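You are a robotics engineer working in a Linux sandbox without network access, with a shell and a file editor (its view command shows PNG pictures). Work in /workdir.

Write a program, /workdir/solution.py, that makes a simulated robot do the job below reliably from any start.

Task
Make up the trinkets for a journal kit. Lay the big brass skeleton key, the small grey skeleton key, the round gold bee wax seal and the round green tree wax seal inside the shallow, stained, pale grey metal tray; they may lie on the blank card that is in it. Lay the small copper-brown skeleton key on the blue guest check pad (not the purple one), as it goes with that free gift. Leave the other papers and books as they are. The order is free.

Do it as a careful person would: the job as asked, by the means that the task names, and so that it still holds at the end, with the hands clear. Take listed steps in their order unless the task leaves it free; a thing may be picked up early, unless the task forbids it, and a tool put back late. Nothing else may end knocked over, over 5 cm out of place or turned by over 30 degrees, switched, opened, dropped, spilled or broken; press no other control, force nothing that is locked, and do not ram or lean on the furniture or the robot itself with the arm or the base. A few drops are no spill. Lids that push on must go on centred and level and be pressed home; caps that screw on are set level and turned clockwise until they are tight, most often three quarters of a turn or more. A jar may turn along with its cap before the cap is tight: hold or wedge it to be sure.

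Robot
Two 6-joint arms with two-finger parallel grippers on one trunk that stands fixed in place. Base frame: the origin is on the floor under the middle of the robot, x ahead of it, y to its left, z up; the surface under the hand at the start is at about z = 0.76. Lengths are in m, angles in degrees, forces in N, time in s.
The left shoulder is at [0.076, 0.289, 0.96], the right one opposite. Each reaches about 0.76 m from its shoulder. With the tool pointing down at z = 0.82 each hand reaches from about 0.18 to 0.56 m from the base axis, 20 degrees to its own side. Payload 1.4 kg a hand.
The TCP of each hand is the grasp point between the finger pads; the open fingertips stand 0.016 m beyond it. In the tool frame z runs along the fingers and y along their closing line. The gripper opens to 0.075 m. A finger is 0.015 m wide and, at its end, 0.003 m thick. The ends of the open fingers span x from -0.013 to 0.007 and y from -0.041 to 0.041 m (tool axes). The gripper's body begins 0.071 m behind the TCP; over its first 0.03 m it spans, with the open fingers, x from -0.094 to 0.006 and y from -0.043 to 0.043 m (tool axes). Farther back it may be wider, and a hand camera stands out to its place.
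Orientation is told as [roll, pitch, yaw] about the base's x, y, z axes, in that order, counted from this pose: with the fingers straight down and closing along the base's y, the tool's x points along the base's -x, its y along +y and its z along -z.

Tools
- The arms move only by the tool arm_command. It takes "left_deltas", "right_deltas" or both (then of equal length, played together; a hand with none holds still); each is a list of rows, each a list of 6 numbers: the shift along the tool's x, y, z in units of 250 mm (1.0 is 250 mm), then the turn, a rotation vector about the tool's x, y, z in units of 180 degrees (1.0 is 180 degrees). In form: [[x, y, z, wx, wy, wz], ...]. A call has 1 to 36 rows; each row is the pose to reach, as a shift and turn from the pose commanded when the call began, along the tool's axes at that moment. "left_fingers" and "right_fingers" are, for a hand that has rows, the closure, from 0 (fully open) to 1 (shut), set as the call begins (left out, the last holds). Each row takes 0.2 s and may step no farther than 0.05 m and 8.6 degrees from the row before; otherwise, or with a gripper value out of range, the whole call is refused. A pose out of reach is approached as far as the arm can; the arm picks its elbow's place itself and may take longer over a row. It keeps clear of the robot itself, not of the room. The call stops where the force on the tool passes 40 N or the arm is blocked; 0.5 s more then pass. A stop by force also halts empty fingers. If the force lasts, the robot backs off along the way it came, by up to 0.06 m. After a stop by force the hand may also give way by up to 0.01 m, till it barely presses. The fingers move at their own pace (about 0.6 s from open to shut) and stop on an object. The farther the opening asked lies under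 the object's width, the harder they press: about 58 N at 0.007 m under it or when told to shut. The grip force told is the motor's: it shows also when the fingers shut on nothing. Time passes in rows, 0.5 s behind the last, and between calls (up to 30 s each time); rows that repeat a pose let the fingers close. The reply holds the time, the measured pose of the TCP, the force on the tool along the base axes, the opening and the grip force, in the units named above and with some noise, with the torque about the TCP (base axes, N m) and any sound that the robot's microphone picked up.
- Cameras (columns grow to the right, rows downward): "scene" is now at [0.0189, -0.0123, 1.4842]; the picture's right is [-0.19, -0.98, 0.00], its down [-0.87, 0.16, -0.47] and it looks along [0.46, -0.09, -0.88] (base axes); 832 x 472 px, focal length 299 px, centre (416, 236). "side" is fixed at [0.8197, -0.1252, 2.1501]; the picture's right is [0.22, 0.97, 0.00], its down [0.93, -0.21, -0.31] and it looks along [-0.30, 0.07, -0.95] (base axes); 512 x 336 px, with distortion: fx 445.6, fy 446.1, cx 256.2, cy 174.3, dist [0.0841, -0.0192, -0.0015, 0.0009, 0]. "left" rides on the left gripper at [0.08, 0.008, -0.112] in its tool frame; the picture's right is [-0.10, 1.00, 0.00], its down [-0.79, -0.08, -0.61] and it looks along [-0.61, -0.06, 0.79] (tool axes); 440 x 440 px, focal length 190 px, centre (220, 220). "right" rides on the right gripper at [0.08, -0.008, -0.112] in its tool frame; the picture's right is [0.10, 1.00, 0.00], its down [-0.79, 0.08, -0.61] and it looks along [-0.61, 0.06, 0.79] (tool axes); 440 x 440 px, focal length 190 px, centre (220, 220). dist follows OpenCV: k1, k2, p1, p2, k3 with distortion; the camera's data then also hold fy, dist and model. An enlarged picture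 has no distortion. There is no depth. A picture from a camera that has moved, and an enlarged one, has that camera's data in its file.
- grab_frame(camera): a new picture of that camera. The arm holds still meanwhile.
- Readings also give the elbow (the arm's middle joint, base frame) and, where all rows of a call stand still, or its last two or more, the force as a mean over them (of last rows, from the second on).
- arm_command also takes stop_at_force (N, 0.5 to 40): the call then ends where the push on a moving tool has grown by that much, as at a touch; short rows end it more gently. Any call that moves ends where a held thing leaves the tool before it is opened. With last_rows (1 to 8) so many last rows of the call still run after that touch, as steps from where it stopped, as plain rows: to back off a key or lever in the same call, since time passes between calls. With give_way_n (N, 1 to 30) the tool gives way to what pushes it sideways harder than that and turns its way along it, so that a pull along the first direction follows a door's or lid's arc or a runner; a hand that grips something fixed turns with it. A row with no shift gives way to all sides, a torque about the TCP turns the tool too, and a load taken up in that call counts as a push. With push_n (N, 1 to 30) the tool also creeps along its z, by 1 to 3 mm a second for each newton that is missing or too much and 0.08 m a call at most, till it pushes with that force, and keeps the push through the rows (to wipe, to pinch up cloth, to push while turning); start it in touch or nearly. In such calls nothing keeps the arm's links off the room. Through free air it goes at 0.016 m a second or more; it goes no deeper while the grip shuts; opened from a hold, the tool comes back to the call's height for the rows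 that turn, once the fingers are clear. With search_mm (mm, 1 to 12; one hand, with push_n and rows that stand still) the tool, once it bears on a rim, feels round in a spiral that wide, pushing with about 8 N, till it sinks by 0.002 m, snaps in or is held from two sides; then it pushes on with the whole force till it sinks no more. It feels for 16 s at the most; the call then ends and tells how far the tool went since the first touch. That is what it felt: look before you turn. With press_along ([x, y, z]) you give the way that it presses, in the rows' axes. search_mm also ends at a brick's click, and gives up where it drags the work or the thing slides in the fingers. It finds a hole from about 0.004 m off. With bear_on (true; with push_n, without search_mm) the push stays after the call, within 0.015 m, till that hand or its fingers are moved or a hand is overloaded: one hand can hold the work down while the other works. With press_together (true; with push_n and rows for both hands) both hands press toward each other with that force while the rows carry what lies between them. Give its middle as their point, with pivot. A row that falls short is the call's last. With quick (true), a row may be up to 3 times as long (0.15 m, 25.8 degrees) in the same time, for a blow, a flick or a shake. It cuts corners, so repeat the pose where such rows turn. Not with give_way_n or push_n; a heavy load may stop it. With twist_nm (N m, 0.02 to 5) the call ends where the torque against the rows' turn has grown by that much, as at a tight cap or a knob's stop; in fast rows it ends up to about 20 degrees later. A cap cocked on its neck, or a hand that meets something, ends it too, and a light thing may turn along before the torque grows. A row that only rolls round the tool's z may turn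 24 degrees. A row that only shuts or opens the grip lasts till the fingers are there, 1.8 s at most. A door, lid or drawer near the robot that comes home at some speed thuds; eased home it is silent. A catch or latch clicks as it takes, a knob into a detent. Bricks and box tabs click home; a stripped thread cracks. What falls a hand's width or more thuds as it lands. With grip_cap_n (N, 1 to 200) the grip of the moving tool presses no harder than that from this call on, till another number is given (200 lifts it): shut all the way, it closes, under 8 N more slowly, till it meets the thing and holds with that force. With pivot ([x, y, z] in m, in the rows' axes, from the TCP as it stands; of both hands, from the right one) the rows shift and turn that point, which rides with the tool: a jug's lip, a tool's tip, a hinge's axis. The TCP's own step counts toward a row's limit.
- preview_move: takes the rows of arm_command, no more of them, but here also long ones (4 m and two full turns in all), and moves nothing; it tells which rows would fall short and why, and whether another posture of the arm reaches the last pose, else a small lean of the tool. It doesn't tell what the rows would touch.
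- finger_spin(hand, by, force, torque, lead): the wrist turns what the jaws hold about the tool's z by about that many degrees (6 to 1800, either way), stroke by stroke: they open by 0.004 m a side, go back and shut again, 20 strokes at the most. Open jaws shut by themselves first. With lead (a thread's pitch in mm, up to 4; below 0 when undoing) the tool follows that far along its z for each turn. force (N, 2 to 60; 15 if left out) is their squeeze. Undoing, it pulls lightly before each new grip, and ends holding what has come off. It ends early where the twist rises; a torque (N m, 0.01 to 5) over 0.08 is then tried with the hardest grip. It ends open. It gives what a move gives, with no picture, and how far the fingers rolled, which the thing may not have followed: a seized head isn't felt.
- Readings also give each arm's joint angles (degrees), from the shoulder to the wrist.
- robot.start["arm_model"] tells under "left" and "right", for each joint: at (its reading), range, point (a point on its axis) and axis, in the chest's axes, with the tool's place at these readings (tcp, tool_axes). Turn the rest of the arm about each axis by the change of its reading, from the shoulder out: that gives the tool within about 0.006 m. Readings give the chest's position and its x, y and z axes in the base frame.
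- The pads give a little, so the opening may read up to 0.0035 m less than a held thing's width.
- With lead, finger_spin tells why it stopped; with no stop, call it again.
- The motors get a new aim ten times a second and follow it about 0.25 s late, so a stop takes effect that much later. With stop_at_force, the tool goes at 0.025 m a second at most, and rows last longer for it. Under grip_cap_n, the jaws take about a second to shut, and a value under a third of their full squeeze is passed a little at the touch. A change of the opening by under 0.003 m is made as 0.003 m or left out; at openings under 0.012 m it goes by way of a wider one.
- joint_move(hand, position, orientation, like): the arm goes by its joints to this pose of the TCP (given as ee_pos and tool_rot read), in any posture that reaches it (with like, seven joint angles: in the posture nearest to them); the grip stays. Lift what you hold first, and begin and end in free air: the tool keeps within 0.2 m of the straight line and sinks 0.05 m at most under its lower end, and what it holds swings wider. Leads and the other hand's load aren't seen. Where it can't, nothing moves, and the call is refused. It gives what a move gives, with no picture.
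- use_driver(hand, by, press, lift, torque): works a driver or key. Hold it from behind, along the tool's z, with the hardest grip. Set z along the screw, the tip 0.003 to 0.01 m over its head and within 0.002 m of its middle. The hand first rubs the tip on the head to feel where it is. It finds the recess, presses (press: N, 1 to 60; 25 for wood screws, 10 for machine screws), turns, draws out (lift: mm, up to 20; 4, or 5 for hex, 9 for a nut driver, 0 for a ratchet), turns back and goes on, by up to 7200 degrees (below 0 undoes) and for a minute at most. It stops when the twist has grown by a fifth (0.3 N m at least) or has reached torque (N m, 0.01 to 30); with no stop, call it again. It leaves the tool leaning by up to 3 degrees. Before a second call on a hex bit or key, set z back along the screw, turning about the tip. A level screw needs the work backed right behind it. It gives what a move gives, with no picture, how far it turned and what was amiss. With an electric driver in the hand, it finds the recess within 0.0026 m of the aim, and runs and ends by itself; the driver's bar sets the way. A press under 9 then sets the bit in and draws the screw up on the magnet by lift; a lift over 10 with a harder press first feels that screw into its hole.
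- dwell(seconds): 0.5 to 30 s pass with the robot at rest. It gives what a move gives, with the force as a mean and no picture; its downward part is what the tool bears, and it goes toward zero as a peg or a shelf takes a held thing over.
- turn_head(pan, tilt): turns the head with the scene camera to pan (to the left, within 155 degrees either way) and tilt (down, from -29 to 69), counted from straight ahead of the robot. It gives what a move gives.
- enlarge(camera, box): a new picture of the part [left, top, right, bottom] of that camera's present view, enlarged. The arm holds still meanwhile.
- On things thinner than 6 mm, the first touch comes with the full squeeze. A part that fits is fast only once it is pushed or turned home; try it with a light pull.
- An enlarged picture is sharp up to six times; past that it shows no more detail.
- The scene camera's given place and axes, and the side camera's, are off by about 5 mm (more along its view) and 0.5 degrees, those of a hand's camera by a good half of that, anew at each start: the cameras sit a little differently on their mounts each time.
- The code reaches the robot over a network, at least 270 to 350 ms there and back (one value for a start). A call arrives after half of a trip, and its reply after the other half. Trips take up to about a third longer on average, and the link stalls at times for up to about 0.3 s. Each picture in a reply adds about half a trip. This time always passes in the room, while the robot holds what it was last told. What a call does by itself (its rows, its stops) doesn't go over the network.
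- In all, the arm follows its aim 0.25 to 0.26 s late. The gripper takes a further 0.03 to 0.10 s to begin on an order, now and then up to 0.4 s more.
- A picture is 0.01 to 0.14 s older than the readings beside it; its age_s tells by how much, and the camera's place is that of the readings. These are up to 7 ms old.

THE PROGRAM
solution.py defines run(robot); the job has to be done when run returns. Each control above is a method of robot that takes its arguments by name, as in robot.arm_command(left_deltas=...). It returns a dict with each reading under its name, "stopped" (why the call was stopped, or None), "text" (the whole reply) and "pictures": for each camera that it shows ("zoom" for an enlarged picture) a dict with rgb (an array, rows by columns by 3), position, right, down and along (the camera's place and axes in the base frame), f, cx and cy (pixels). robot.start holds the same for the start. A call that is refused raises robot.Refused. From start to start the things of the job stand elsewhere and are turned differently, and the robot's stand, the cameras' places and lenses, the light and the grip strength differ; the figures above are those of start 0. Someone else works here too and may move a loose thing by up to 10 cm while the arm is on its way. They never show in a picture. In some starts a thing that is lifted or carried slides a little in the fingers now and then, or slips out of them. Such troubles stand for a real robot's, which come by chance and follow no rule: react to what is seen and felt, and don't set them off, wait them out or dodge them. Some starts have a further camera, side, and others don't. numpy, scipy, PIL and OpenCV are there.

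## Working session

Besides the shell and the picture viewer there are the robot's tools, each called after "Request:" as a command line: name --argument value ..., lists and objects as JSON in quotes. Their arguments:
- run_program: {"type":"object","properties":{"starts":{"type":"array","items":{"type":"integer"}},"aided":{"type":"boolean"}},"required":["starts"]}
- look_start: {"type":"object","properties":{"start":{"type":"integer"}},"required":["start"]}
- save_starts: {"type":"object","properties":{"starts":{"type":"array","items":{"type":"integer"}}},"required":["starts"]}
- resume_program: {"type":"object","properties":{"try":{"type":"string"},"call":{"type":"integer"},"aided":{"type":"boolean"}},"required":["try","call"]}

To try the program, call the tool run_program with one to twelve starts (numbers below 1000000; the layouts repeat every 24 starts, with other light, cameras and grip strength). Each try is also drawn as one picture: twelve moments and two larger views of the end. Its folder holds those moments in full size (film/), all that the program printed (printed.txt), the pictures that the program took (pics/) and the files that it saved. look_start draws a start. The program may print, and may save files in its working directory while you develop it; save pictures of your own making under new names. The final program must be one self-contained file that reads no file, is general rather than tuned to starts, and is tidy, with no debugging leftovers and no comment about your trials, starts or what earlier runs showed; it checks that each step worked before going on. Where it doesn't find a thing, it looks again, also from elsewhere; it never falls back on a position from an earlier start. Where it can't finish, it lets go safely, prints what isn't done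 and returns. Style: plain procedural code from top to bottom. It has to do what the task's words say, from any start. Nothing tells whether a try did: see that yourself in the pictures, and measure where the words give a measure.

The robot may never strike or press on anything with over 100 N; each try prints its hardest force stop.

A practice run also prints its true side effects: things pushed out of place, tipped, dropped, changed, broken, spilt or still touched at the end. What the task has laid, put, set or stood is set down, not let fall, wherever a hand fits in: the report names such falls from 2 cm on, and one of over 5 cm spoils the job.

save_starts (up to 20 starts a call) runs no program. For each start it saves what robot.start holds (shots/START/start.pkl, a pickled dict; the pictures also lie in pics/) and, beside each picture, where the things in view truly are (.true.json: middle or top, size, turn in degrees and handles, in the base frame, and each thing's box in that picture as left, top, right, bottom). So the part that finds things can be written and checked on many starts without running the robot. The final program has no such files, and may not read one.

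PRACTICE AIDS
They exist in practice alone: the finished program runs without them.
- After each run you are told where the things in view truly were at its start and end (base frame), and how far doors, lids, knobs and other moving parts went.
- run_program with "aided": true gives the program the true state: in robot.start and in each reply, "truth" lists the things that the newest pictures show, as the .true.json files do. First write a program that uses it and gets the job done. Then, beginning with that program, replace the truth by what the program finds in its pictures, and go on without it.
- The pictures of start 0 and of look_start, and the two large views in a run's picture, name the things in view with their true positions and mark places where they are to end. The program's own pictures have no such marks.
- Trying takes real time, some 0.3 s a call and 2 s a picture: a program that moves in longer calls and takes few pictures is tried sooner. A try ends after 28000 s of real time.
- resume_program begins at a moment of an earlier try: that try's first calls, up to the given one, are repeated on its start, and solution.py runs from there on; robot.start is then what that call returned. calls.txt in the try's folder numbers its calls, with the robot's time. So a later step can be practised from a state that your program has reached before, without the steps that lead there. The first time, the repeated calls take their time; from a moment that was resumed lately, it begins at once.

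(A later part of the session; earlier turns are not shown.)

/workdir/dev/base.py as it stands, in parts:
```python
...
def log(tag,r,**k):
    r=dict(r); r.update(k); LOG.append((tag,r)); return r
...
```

View /tmp/a.png

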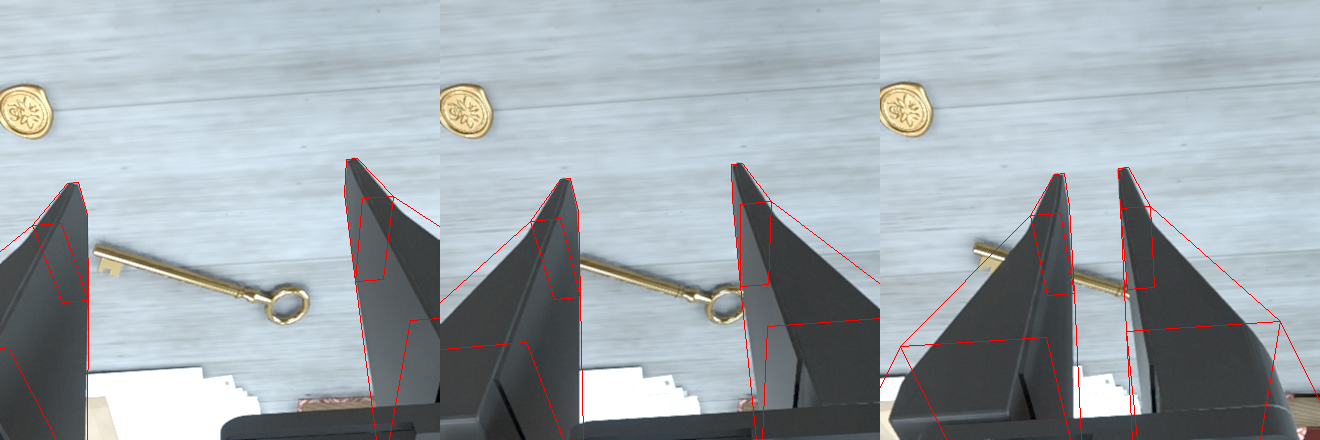

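```bash
cd /workdir; ls; ls dev runs; cat dev/part1.py
```

```text
dev
pics
runs
shots
solution.py
start0
dev:
base.py
crops.py
fing1.py
fing2.py
kin1.py
loc1.py
maps.py
part1.py
test_scene.py

runs:
002_start0
003_start0
003_start1
003_start4
003_start8
004_start4
005_start10
005_start11
005_start2
005_start3
005_start5
005_start6
005_start7
005_start9
"""Make up the trinkets for a journal kit.

The head camera gives a top-down map of the desk in which the things are found by shape and
colour. Close to a thing, the hand camera is placed on that map by the wood grain, which tells
where the fingertips truly are. Each thing is pinched off the desk, carried low, set down, and
then looked for again where it belongs.

Lengths are in metres and angles in degrees. Maps have one pixel a millimetre; their rows run
along the base's -x and their columns along its -y.
"""
import cv2
import numpy as np
from scipy.ndimage import map_coordinates
from scipy.optimize import minimize
from scipy.spatial.transform import Rotation

MM = 0.001
DESK_Z = 0.76
MAP_CORNER = (0.80, 0.68)
MAP_SHAPE = (612, 1360)

# size: length and width; thick: height; neck: width where it is pinched.
THINGS = {
    "brass key": dict(size=(0.161, 0.040), thick=0.010, neck=0.0095, colour="gold", goal="tray"),
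    "bee seal": dict(size=(0.032, 0.032), thick=0.004, neck=0.032, colour="gold", goal="tray"),
    "tree seal": dict(size=(0.032, 0.032), thick=0.004, neck=0.032, colour="green", goal="tray"),
    "grey key": dict(size=(0.088, 0.022), thick=0.006, neck=0.005, colour="grey", goal="tray"),
    "copper key": dict(size=(0.073, 0.018), thick=0.005, neck=0.004, colour="copper", goal="pad"),
}
# edge: height of the outline over the desk; floor: height of what things are laid on.
GOALS = {
    "tray": dict(size=(0.240, 0.180), edge=0.014, floor=0.002, colour="pale"),
    "pad": dict(size=(0.170, 0.085), edge=0.014, floor=0.014, colour="blue"),
}


# ---------------------------------------------------------------- geometry and pictures

def turn(axes, angles):
    return Rotation.from_euler(axes, angles, degrees=True).as_matrix()


def wrap(angle, period=360.0):
    return (angle + period / 2) % period - period / 2


def spread(pose, points):
    """Points given along and across a thing lying at pose (x, y, yaw), in the base frame."""
    return np.asarray(points) @ turn("z", pose[2])[:2, :2].T + pose[:2]


def gather(pose, points):
    """The inverse of spread."""
    return (np.asarray(points) - pose[:2]) @ turn("z", pose[2])[:2, :2]


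def corners(size):
    return np.array([[1, 1], [1, -1], [-1, -1], [-1, 1]]) * np.array(size) / 2


def camera_of(picture):
    axes = np.array([picture["right"], picture["down"], picture["along"]]).T
    f = picture["f"]
    lens = np.array([[f, 0, picture["cx"] - 0.5], [0, f, picture["cy"] - 0.5], [0, 0, 1]])
    return dict(eye=np.array(picture["position"], float), lens=lens,
                axes=Rotation.from_matrix(axes).as_matrix())


def project(camera, points):
    rays = (np.asarray(points) - camera["eye"]) @ camera["axes"] @ camera["lens"].T
    return rays[..., :2] / rays[..., 2:]


def flatten(shots, z, corner=MAP_CORNER, shape=MAP_SHAPE):
    """Top-down view of the plane at height z, blended from shots of (rgb, camera, weight)."""
    total, weights = np.zeros(shape + (3,), np.float32), np.zeros(shape, np.float32)
    rows, cols = np.mgrid[:shape[0], :shape[1]]
    flags = cv2.INTER_LINEAR | cv2.WARP_INVERSE_MAP
    for rgb, camera, weight in shots:
        plane = np.array([[0, -MM, corner[0]], [-MM, 0, corner[1]], [0, 0, z]])
        plane[:, 2] -= camera["eye"]
        warp = camera["lens"] @ camera["axes"].T @ plane
        part = cv2.warpPerspective(weight, warp, shape[::-1], flags=flags)
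        part *= (part >= 1) & (warp[2, 0] * cols + warp[2, 1] * rows + warp[2, 2] > 0.01)
        total += cv2.warpPerspective(np.float32(rgb), warp, shape[::-1], flags=flags) * part[..., None]
        weights += part
    seen = weights > 0
    rgb = total / np.maximum(weights, 1e-6)[..., None]
    if seen.any():
        rgb[~seen] = np.median(rgb[seen], axis=0)
    red, green, blue = np.log(rgb + 10).transpose(2, 0, 1)
    return dict(corner=np.array(corner), z=z, eye=shots[0][1]["eye"], seen=seen,
                light=(red + green + blue) / 3, red=red - green, yellow=(red + green) / 2 - blue)


def head_shot(picture):
    """A head camera picture whose weight fades toward its border."""
    inside = np.pad(np.ones(picture["rgb"].shape[:2], np.uint8), 1)
    return picture["rgb"], camera_of(picture), cv2.distanceTransform(inside, cv2.DIST_L1, 3)[1:-1, 1:-1] - 1


def at_height(view, points, z_from, z_to):
    """Slide points of one level to another along the view's lines of sight."""
    eye = view["eye"]
    return eye[:2] + (np.asarray(points) - eye[:2]) * (eye[2] - z_to) / (eye[2] - z_from)


def pixels(view, points, z):
    """Rows and columns at which points of height z show in a view."""
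    return (view["corner"] - at_height(view, points, z, view["z"])) / MM


def sample(image, places):
    return map_coordinates(image, np.moveaxis(places, -1, 0), order=1, mode="nearest", output=np.float32)


def blur(image, sigma):
    return cv2.GaussianBlur(image, (0, 0), sigma)


def median(image, width):
    low, high = image.min(), image.max() + 1e-3
    levels = np.uint8((image - low) / (high - low) * 255 + 0.5)
    return np.float32(cv2.medianBlur(levels, width)) / 255 * (high - low) + low


# ---------------------------------------------------------------- finding things

def cue(view, colour):
    """An image that is bright where the view has that colour."""
    light, red, yellow = view["light"], view["red"], view["yellow"]
    if colour == "grey":
        return blur(np.minimum(np.abs(light - median(light, 17)), 0.5), 1.0)
    return blur({"gold": yellow, "green": -red, "copper": red, "pale": light,
                 "blue": 0.3 * light - 1.5 * red - yellow}[colour], 0.8)


def silhouette(name, u, v):
    """Which of the points u along and v across a thing it covers; a key's bow is at +u."""
    length, width = {**THINGS, **GOALS}[name]["size"]
    if name in GOALS:
        return (np.abs(u) < length / 2) & (np.abs(v) < width / 2)
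    if "seal" in name:
        return np.hypot(u, v) < length / 2
    u, v = u / length, np.abs(v) / length
    bow = (np.hypot((u - 0.4) / 0.1, v / 0.123) < 1) & (np.hypot((u - 0.4) / 0.058, v / 0.081) > 1)
    shaft = (u > -0.5) & (u < 0.32) & (v < 0.03)
    bit = (np.abs(u + 0.41) < 0.046) & (v < 0.118)
    return bow + shaft * 1.0 + 0.5 * (bit & ~shaft)


def stencil(name, step, yaw=0.0):
    """A thing's cover on a map grid, the cells in and round it, and the cells' places."""
    length, width = {**THINGS, **GOALS}[name]["size"]
    border = 0.2 * width
    half = int((np.hypot(length, width) / 2 + border) / step)
    fine = (3 * half + 1 - np.arange(6 * half + 3)) * step / 3
    grid = np.stack(np.meshgrid(fine, fine, indexing="ij"), -1)
    u, v = np.moveaxis(gather(np.array([0, 0, yaw]), grid), -1, 0)
    cover = np.float32(silhouette(name, u, v))
    near = cv2.distanceTransform(np.uint8(cover == 0), cv2.DIST_L2, 3) * step / 3 < max(border, 0.006)
    cover = cv2.resize(cover, None, fx=1 / 3, fy=1 / 3, interpolation=cv2.INTER_AREA)
    return cover, near[1::3, 1::3], grid[1::3, 1::3]


def candidates(view, name, image, z, count):
    """Rough poses at which a thing's shape stands out best in a cue image."""
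    length = {**THINGS, **GOALS}[name]["size"][0]
    scale = max(2, round(length / 0.045))
    small = cv2.resize(image, None, fx=1 / scale, fy=1 / scale, interpolation=cv2.INTER_AREA)
    best, best_yaw = np.full(small.shape, -1.0), np.zeros(small.shape)
    for yaw in range(0, 1 if "seal" in name else 180 if name in GOALS else 360, 6):
        cover, near, _ = stencil(name, scale * MM, yaw)
        kernel = (cover - cover[near].mean()) * near
        mean_kernel = np.float32(near / near.sum())
        mean = cv2.filter2D(small, -1, mean_kernel)
        variance = cv2.filter2D(small * small, -1, mean_kernel) - mean * mean
        score = cv2.filter2D(small, -1, kernel / np.sqrt((kernel ** 2).sum() * near.sum()))
        score /= np.sqrt(np.maximum(variance, 0) + 0.04 ** 2)
        best_yaw[score > best] = yaw
        best = np.maximum(best, score)
    poses = []
    for _ in range(count):
        row, col = np.unravel_index(best.argmax(), best.shape)
        place = view["corner"] - ((np.array([row, col]) + 0.5) * scale - 0.5) * MM
        poses.append(np.append(at_height(view, place, view["z"], z), best_yaw[row, col]))
        best[max(row - 6, 0):row + 7, max(col - 6, 0):col + 7] = -1
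    return poses


def polish(score, pose):
    """The nearby pose with the best score, and that score."""
    unit = np.array([0.002, 0.002, 2.0])
    result = minimize(lambda step: -score(pose + step * unit), np.zeros(3), method="Nelder-Mead",
                      options=dict(initial_simplex=np.vstack([np.zeros(3), np.eye(3)]),
                                   xatol=0.05, fatol=1e-3))
    return pose + result.x * unit, -result.fun


def colour_fits(colour, red, yellow):
    """Whether a thing that is so much redder and yellower than its ground has that colour."""
    if colour == "gold":
        return yellow > 0.2 and -0.1 < red < 0.6 * yellow
    if colour == "copper":
        return red > 0.15 and 0.15 * red < yellow < 1.8 * red
    if colour == "green":
        return red < -0.2 and yellow > -0.2
    return abs(red) < 0.13 and abs(yellow) < 0.22


def match_thing(view, name, image, z, start, expected=False):
    """Fit a thing near a rough pose: (likeness, pose); 0 if what lies there has another colour.

    A key has to show its bow, unless it is expected at that pose.
    """
    seen = np.float32(view["seen"])
    cover, near, grid = stencil(name, MM)
    cover, grid = blur(cover, 1.0)[near], grid[near]

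    def likeness(pose, part=slice(None), hidden=0.0):
        places = pixels(view, spread(pose, grid[part]), z)
        weight = sample(seen, places)
        if weight @ cover[part] < 0.5 * cover[part].sum():
            return hidden
        spreads = np.cov(sample(image, places), cover[part], aweights=weight)
        return spreads[0, 1] / np.sqrt((spreads[0, 0] + 0.02 ** 2) * spreads[1, 1])

    pose, score = polish(likeness, start)
    if "key" in name:
        bow = grid[:, 0] > 0.3 * THINGS[name]["size"][0]
        score = min(score, likeness(pose, bow, hidden=0.7 if expected else 0.0))
    places = pixels(view, spread(pose, grid), z)
    shown = sample(seen, places) > 0.99
    inner, outer = places[shown & (cover > 0.6)], places[shown & (cover < 0.05)]
    if not (len(inner) and len(outer)):
        return 0.0, pose
    tint = [np.median(sample(view[c], inner)) - np.median(sample(view[c], outer)) for c in ("red", "yellow")]
    return score * colour_fits(THINGS[name]["colour"], *tint), pose


def find_thing(view, name, floor=DESK_Z, guess=None):
    """A thing's pose (x, y, yaw) in a view, or None."""
    z = floor + THINGS[name]["thick"] / 2
    image = cue(view, THINGS[name]["colour"])
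    enough = 0.85 if "seal" in name else 0.6
    score, pose = (0.0, None) if guess is None else match_thing(view, name, image, z, guess, True)
    if score < (enough + 1) / 2:
        matches = [match_thing(view, name, image, z, start) for start in candidates(view, name, image, z, 8)]
        score, pose = max(matches + [(score, pose)], key=lambda match: match[0])
    return pose if score > enough else None


def fit_goal(view, name, guess):
    """Fit the outline of the tray or pad near a guess: (pose, share of it that shows an edge)."""
    goal = GOALS[name]
    z = DESK_Z + goal["edge"]
    image, seen = blur(view["light"] - view["yellow"] * 2 / 3, 0.8), np.float32(view["seen"])
    ends = corners(goal["size"])
    sides = np.linspace(ends, np.roll(ends, -1, axis=0), 42, axis=1)[:, 1:-1]
    outward = np.array([[1, 0], [0, -1], [-1, 0], [0, 1]])[:, None] * 0.0015

    def support(pose):
        inner, outer = (pixels(view, spread(pose, sides + way * outward), z) for way in (-1, 1))
        shown = sample(seen, inner) * sample(seen, outer)
        edge = np.tanh((sample(image, inner) - sample(image, outer)) / 0.12) * shown
        return edge.sum(1), shown.sum(1)

    def score(pose):
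        edge, shown = support(pose)
        return edge.sum() / max(shown.sum(), 40)

    shifts = np.arange(-0.014, 0.015, 0.002)
    starts = [guess + [dx, dy, yaw] for dx in shifts for dy in shifts for yaw in (-2.5, 0, 2.5)]
    pose, _ = polish(score, max(starts, key=score))
    edge, shown = support(pose)
    counted = shown > 8
    if not (counted[::2].any() and counted[1::2].any()):
        return pose, 0.0
    return pose, min(score(pose), 2 * (edge[counted] / shown[counted]).min())


def find_goal(view, name):
    """The pose (x, y, yaw of the long side) of the tray or the pad, or None."""
    image = cue(view, GOALS[name]["colour"])
    for guess in candidates(view, name, image, DESK_Z + GOALS[name]["edge"], 3):
        pose, score = fit_goal(view, name, guess)
        if score > 0.45:
            return pose
    return None
```

```bash
cd /workdir; cat dev/loc1.py; cat dev/kin1.py; cat dev/base.py
```

```text
import numpy as np, cv2, pickle, sys, time
from scipy.spatial.transform import Rotation as Rot
PX=0.001; XMAX=0.85; YMAX=0.70; SHAPE=(720,1400); Z=0.76
def cam_of(p): return dict(pos=np.array(p['position'],float),R=Rot.from_matrix(np.array([p['right'],p['down'],p['along']]).T).as_matrix(),K=np.array([[p['f'],0,p['cx']-.5],[0,p['f'],p['cy']-.5],[0,0,1]]))
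def plane_H(c,z,x0=XMAX,y0=YMAX,px=PX):
    A=np.array([[0,-px,x0],[-px,0,y0],[0,0,z]])-np.outer(c['pos'],[0,0,1])
    return c['K']@c['R'].T@A
def warp(img,H,shape,flags=cv2.INTER_LINEAR):
    return cv2.warpPerspective(img,H,shape[::-1],flags=flags|cv2.WARP_INVERSE_MAP)
def grain(g,ok,s1=1.0,s2=5):
    ok=ok.astype(np.float32); g=np.log(g.astype(np.float32)+8)
    b=lambda a,s:cv2.GaussianBlur(a*ok,(0,0),s)/(cv2.GaussianBlur(ok,(0,0),s)+1e-4)
    d=b(g,s1)-b(g,s2)
    d=d/np.sqrt(b(d*d,8)+1e-5)
    return np.clip(d,-2.5,2.5)*ok
def make_map(pics):
    rgb=np.zeros(SHAPE+(3,),np.uint8); G=np.zeros(SHAPE,np.float32); W=np.zeros(SHAPE,np.float32)
    for p in pics:
        H=plane_H(cam_of(p),Z); im=warp(p['rgb'],H,SHAPE); ok=warp(np.ones(p['rgb'].shape[:2],np.float32),H,SHAPE)>0.999
        rgb[ok]=im[ok]; w=ok*p['f']**4/1e11
        G+=(grain(im.mean(2),ok)*w).astype(np.float32); W+=w
    return rgb,G/(W+1e-6)
def locate(p,G,cam=None,verbose=False):
    c=cam or cam_of(p); c=dict(c)
    free=np.ones(p['rgb'].shape[:2],np.float32)
    cv2.fillPoly(free,[np.array([[160,180],[275,180],[350,250],[350,440],[90,440],[90,250]])],0); free[300:]=0
    gray=p['rgb'].mean(2).astype(np.float32)
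    for reach,half in((30,22),(8,18),(3,16)):
        r0=int((XMAX-c['pos'][0])/PX)-250; c0=int((YMAX-c['pos'][1])/PX)-250
        H=plane_H(c,Z,XMAX-r0*PX,YMAX-c0*PX)
        ok=warp(free,H,(500,500))>0.999
        yy,xx=np.mgrid[:500,:500]; ok&=(H[2,0]*xx+H[2,1]*yy+H[2,2])>0.02
        g=grain(warp(gray,H,(500,500)),ok)
        P3=[];P2=[];sc=[]
        for r in range(half,500-half,18):
            for q in range(half,500-half,18):
                if ok[r-half:r+half+1,q-half:q+half+1].mean()<0.97: continue
                a,b=r0+r-half-reach,c0+q-half-reach; n=2*(half+reach)+1
                if a<0 or b<0 or a+n>SHAPE[0] or b+n>SHAPE[1]: continue
                m=cv2.matchTemplate(G[a:a+n,b:b+n],g[r-half:r+half+1,q-half:q+half+1],cv2.TM_CCOEFF_NORMED)
                _,v,_,(j,i)=cv2.minMaxLoc(m)
                if v<0.4 or min(i,j)==0 or max(i,j)==2*reach: continue
                di=(m[i-1,j]-m[i+1,j])/(2*(m[i-1,j]-2*v+m[i+1,j])-1e-9); dj=(m[i,j-1]-m[i,j+1])/(2*(m[i,j-1]-2*v+m[i,j+1])-1e-9)
                P3.append([XMAX-(r0+r+i+di-reach)*PX,YMAX-(c0+q+j+dj-reach)*PX,Z]); u=H@[q,r,1]; P2.append(u[:2]/u[2]); sc.append(v)
        P3=np.array(P3);P2=np.array(P2)
        if len(P3)<10: return None
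        Hh,inl=cv2.findHomography(P2,P3[:,:2]*1000,cv2.RANSAC,{30:3.0,8:1.5,3:1.0}[reach],maxIters=5000)
        inl=inl.ravel()>0
        rv=Rot.from_matrix(c['R'].T).as_rotvec().reshape(3,1); tv=(-c['R'].T@c['pos']).reshape(3,1)
        rv,tv=cv2.solvePnPRefineLM(P3[inl],P2[inl],c['K'],None,rv,tv)
        c['R']=Rot.from_rotvec(rv.ravel()).as_matrix().T; c['pos']=-c['R']@tv.ravel()
        e=cv2.projectPoints(P3[inl],rv,tv,c['K'],None)[0][:,0]-P2[inl]
        if verbose: print('   ',len(P3),inl.sum(),np.round(np.median(sc),2),np.round(e.std(),2),end='')
    return c
if __name__=='__main__':
  np.set_printoptions(precision=1,suppress=True,linewidth=200)
  for s in sys.argv[1:]:
    L=pickle.load(open(f'runs/003_start{s}/log.pkl','rb'))
    rgb,G=make_map([r['pictures']['zoom'] for k,r in L if k=='zoom'])
    cv2.imwrite(f'/tmp/map{s}.png',np.vstack([rgb[...,::-1],cv2.cvtColor(np.clip(G*50+128,0,255).astype(np.uint8),cv2.COLOR_GRAY2BGR)]))
    for i,(k,r) in enumerate(L):
        if k!='hand': continue
        h=r['hand']; p=r['pictures'][h]; c0=cam_of(p); t=time.time()
        rd=L[i-1][1]; tcp=np.array(rd[h+'_ee_pos'])
        print(h[0],np.round(tcp*1000),np.array(rd[h+'_tool_rot']).round(),end='')
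        c=locate(p,G,verbose=True)
        if c is None: print('fail'); continue
        dR=c['R']@c0['R'].T
        print(' | rot',Rot.from_matrix(dR).as_rotvec(degrees=True),'tcp',(c['pos']+dR@(tcp-c0['pos'])-tcp)*1000,round(time.time()-t,1))
import numpy as np,pickle
from scipy.spatial.transform import Rotation as Rot
np.set_printoptions(precision=1,suppress=True,linewidth=200)
J=[0,1,3,4,5,6]
def fk(m,q):
    R=np.eye(3);t=np.zeros(3);ax=[];pt=[]
    for j,a in zip(J,q):
        w=np.array(m['axis'][j]);w/=np.linalg.norm(w);p=np.array(m['point'][j])
        ax.append(R@w);pt.append(R@p+t)
        Q=Rot.from_rotvec(w*np.radians(a-m['at'][j])).as_matrix()
        t=R@(p-Q@p)+t;R=R@Q
    p=R@np.array(m['tcp'])+t
    Jc=np.vstack([np.cross(ax,p-np.array(pt)).T,np.array(ax).T])
    return p+[0,0,0.96],R@Rot.from_matrix(np.array(m['tool_axes']).T).as_matrix(),Jc
def ik(m,p,R,q):
    q=np.array(q,float)
    for i in range(30):
        a,B,Jc=fk(m,q);e=np.r_[p-a,Rot.from_matrix(R@B.T).as_rotvec()]
        q+=np.degrees(np.linalg.solve(Jc.T@Jc+1e-5*np.eye(6),Jc.T@e))
    return q
if __name__=='__main__':
  L=pickle.load(open('/workdir/runs/003_start4/log.pkl','rb'));M=L[0][1]['arm_model'];last={}
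  for k,r in L:
    if k!='go' or r['hand']!='right':continue
    h=r['hand'];q=np.array(r[h+'_joint angles'])[J];p,R,_=fk(M[h],q)
    qc=ik(M[h],*r['cmd'],q)
    print(h[0],(p-r[h+'_ee_pos'])*1000,'q',q,'dq',np.round(q-last.get(h,q)),'lag',qc-q);last[h]=q
import numpy as np, pickle, time
from scipy.spatial.transform import Rotation as Rot
R0=np.diag([-1.,1,-1])
def rot(rpy): return Rot.from_euler('xyz',rpy,degrees=True).as_matrix()@R0
LOG=[]
def log(tag,r,**k):
    r=dict(r); r.update(k); LOG.append((tag,r)); return r
def rows(p0,Ra,p1,Rb,step=0.04,astep=8,hold=0):
    d=Ra.T@(p1-p0); w=Rot.from_matrix(Ra.T@Rb).as_rotvec(degrees=True)
    n=int(max(1,np.ceil(np.linalg.norm(d)/step),np.ceil(np.linalg.norm(w)/astep)))
    out=[list(d*k/n/0.25)+list(w*k/n/180) for k in range(1,n+1)]
    return out+[out[-1]]*hold
def tool(yaw,pitch=0): return rot([0,0,yaw])@Rot.from_euler('y',pitch,degrees=True).as_matrix()
```

```bash
cd /workdir; cat dev/fing2.py; cat dev/test_scene.py; cat solution.py
```

```text
from part1 import *
import pickle
np.set_printoptions(precision=1,suppress=True,linewidth=200)
R0=np.diag([-1.,1,-1])
L=pickle.load(open(f'/workdir/runs/003_start0/log.pkl','rb'))
F=[(r,L[i-1][1]) for i,(k,r) in enumerate(L) if k=='fing']
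def tc(r,rd,h='left'):
    c=camera_of(r['pictures']['zoom']);R=turn('xyz',rd[h+'_tool_rot'])@R0
    return dict(eye=R.T@(c['eye']-rd[h+'_ee_pos'])-np.array([0.0087-0.007,-0.0023,0.0155-0.016]),axes=R.T@c['axes'],lens=c['lens'])
c=tc(*F[2]);g=F[2][1]['left_finger_gap']
for p in((242,168),(273,224),(371,332),(400,385),(180,174),(152,233),(18,392)):
    d=c['axes']@np.linalg.inv(c['lens'])@[*p,1];P=c['eye']+d*(0.0065-c['eye'][0])/d[0];print(p,P*1000,abs(P[1]*1000)-g*500)
S=[(0.016,-0.004,0.003),(-0.004,-0.020,0.0075),(-0.045,-0.052,0.028),(-0.07,-0.07,0.03)]
ims=[]
for r,rd in F[:3]:
    c=tc(r,rd);g=rd['left_finger_gap'];im=(255*(r['pictures']['zoom']['rgb'][...,::-1]/255.)**0.6).astype(np.uint8).copy()
    for w in(-1,1):
        for a,b in zip(S,S[1:]):
            P=[[x,w*(g/2+t),z] for z,xb,tt in(a,b) for x in(xb,0.007) for t in(0,tt)]
            cv2.polylines(im,[cv2.convexHull(np.int32(project(c,P)+.5))],True,(0,0,255),1)
    ims.append(im)
cv2.imwrite('/tmp/a.png',np.hstack(ims))
import sys,pickle,time,glob
from part1 import *
np.set_printoptions(precision=1,suppress=True,linewidth=200)
def truth(T):
    out={}
    for t in T:
        if 'centre' not in t or 'size' not in t: continue
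        n={'brass skeleton key':'brass key','bee wax seal':'bee seal','tree wax seal':'tree seal','dyeing tray':'tray'}.get(t['name'])
        if t['name']=='small skeleton key': n='grey key' if t['size'][0]>0.08 else 'copper key'
        yaw=t['yaw']
        if t['name']=='guest check pad' and t['centre'][2]>0.768: n='pad'; yaw+=90
        if n: out[n]=np.array([*t['centre'][:2],yaw])
    return out
if __name__=='__main__':
  for f in sorted(glob.glob('../runs/005_*/log.pkl')+glob.glob('../runs/003_*/log.pkl')):
    L=pickle.load(open(f,'rb')); T=truth(L[0][1]['truth']); t0=time.time()
    view=flatten([head_shot(r['pictures']['zoom']) for k,r in L if k=='zoom'],DESK_Z)
    print(f[8:-8],end=' ')
    for n in GOALS:
        c=candidates(view,n,cue(view,GOALS[n]['colour']),0.774,3); fs=[fit_goal(view,n,g) for g in c]
        p=fs[0][0]
        print(n,(p-T[n])[:2]*1000,round(wrap(p[2]-T[n][2],180),1),[round(float(s),2) for _,s in fs],end=' ')
    for n in THINGS:
        im=cue(view,THINGS[n]['colour']);M=sorted([match_thing(view,n,im,0.763,c) for c in candidates(view,n,im,0.763,8)],key=lambda m:-m[0])
        good=[m for m in M if np.linalg.norm(m[1][:2]-T[n][:2])<0.02][:1]; bad=[m for m in M if np.linalg.norm(m[1][:2]-T[n][:2])>0.03][:1]
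        print('  ',n[:5],*['%.2f'%m[0] for m in good],'|',*['%.2f'%m[0] for m in bad],end='')
    print(' t',round(time.time()-t0,1))
import numpy as np, pickle, time
from scipy.spatial.transform import Rotation as Rot
R0=np.diag([-1.,1,-1])
def rot(rpy): return Rot.from_euler('xyz',rpy,degrees=True).as_matrix()@R0
LOG=[]
def log(tag,r,**k):
    r=dict(r); r.update(k); LOG.append((tag,r)); return r
def rows(p0,Ra,p1,Rb,step=0.04,astep=8,hold=0):
    d=Ra.T@(p1-p0); w=Rot.from_matrix(Ra.T@Rb).as_rotvec(degrees=True)
    n=int(max(1,np.ceil(np.linalg.norm(d)/step),np.ceil(np.linalg.norm(w)/astep)))
    out=[list(d*k/n/0.25)+list(w*k/n/180) for k in range(1,n+1)]
    return out+[out[-1]]*hold
def tool(yaw,pitch=0): return rot([0,0,yaw])@Rot.from_euler('y',pitch,degrees=True).as_matrix()
def run(robot):
    s=log('start',robot.start)
    cmd={h:(np.array(s[h+'_ee_pos']),rot(s[h+'_tool_rot'])) for h in('left','right')}
    def go(h,p,R,step=0.04,hold=1,**k):
        p=np.array(p,float)
        r=robot.arm_command(**{h+'_deltas':rows(*cmd[h],p,R,step=step,hold=hold)},**k)
        cmd[h]=(p,R)
        return log('go',r,hand=h,cmd=cmd[h])
    r=go('left',[0.14,0.55,1.0],tool(60))
    r=go('right',[0.14,-0.55,1.0],tool(-60))
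    r=log('head',robot.turn_head(pan=0,tilt=60))
    r=log('scene',robot.grab_frame(camera='scene'))
    c=r['pictures']['scene']
    def px(p):
        d=np.array(p)-c['position']; return np.array([d@c['right'],d@c['down']])/(d@c['along'])*c['f']+[c['cx'],c['cy']]
    for x0,x1,y0,y1 in ((0.17,0.73,-0.1,0.62),(0.17,0.73,-0.62,0.1)):
        P=np.array([px([x,y,0.76]) for x in(x0,x1) for y in(y0,y1)])
        b=[int(v) for v in [*P.min(0),*P.max(0)]]
        r=log('zoom',robot.enlarge(camera='scene',box=b))
    T=s['truth']
    for h,sg,names in(('left',1,('brass','bee','tree')),('right',-1,('small',))):
        go(h,[0.32,0.3*sg,0.93],tool(0),hold=4)
        log('fing',robot.enlarge(camera=h,box=[140,130,300,290]),hand=h)
        for t in T:
            if t['name'].split()[0] not in names: continue
            x,y,_=t['centre']; rad=np.degrees(np.arctan2(y-0.3*sg,x-0.06))
            yaw=rad+((t['yaw']-rad+90)%180-90 if 'key' in t['name'] else 0)
            go(h,[x,y,0.86],tool(yaw),**{h+'_fingers':0.6 if 'key' in t['name'] else 0.33})
            go(h,[x,y,0.815],tool(yaw))
            log('hand',robot.grab_frame(camera=h),hand=h,thing=t)
            go(h,[x,y,0.86],tool(yaw))
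        t=[t for t in T if t['name']=='dyeing tray' and 'centre' in t][0]; x,y,_=t['centre']
        rad=np.degrees(np.arctan2(y-0.3*sg,x-0.06))
        go(h,[x,y+0.04*sg,0.86],tool(rad)); go(h,[x,y+0.04*sg,0.82],tool(rad))
        log('hand',robot.grab_frame(camera=h),hand=h,thing=t)
        if h=='right':
            t=max([t for t in T if t['name']=='guest check pad'],key=lambda t:t['centre'][2]); x,y,_=t['centre']
            go(h,[0.45,-0.25,0.86],tool(-70))
            go(h,[x-0.015,y+0.01,0.825],tool(-70)@Rot.from_euler('x',-18,degrees=True).as_matrix())
            log('hand',robot.grab_frame(camera=h),hand=h,thing=t)
        go(h,[0.3,0.3*sg,0.97],tool(0))
        if h=='left': go(h,[0.14,0.55*sg,1.0],tool(60*sg))
    pickle.dump(LOG,open('log.pkl','wb'))
```

```bash
cd /workdir/dev; cat > /tmp/v.py <<'E'
import pickle,numpy as np,cv2
ims=[]
for s in (2,5,9):
    L=pickle.load(open(f'/workdir/runs/005_start{s}/log.pkl','rb'))
    row=[r['pictures'][r['hand']]['rgb'][...,::-1] for k,r in L if k=='hand']
    row=[cv2.resize(a,(330,330),interpolation=cv2.INTER_AREA) for a in row]
    ims.append(np.hstack([row[i] for i in (0,1,3,4,7)]))
cv2.imwrite('/tmp/a.png',np.vstack(ims))
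ims=[]
for s in (2,3,5,6,7,9,10,11):
    L=pickle.load(open(f'/workdir/runs/005_start{s}/log.pkl','rb'))
    ims+= [r['pictures']['zoom']['rgb'][...,::-1] for k,r in L if k=='fing']
print(ims[0].shape)
ims=[cv2.resize(a,(330,330),interpolation=cv2.INTER_AREA) for a in ims]
cv2.imwrite('/tmp/b.png',np.vstack([np.hstack(ims[i:i+4]) for i in range(0,16,4)]))
E
python /tmp/v.py
```

```text
(440, 440, 3)
```

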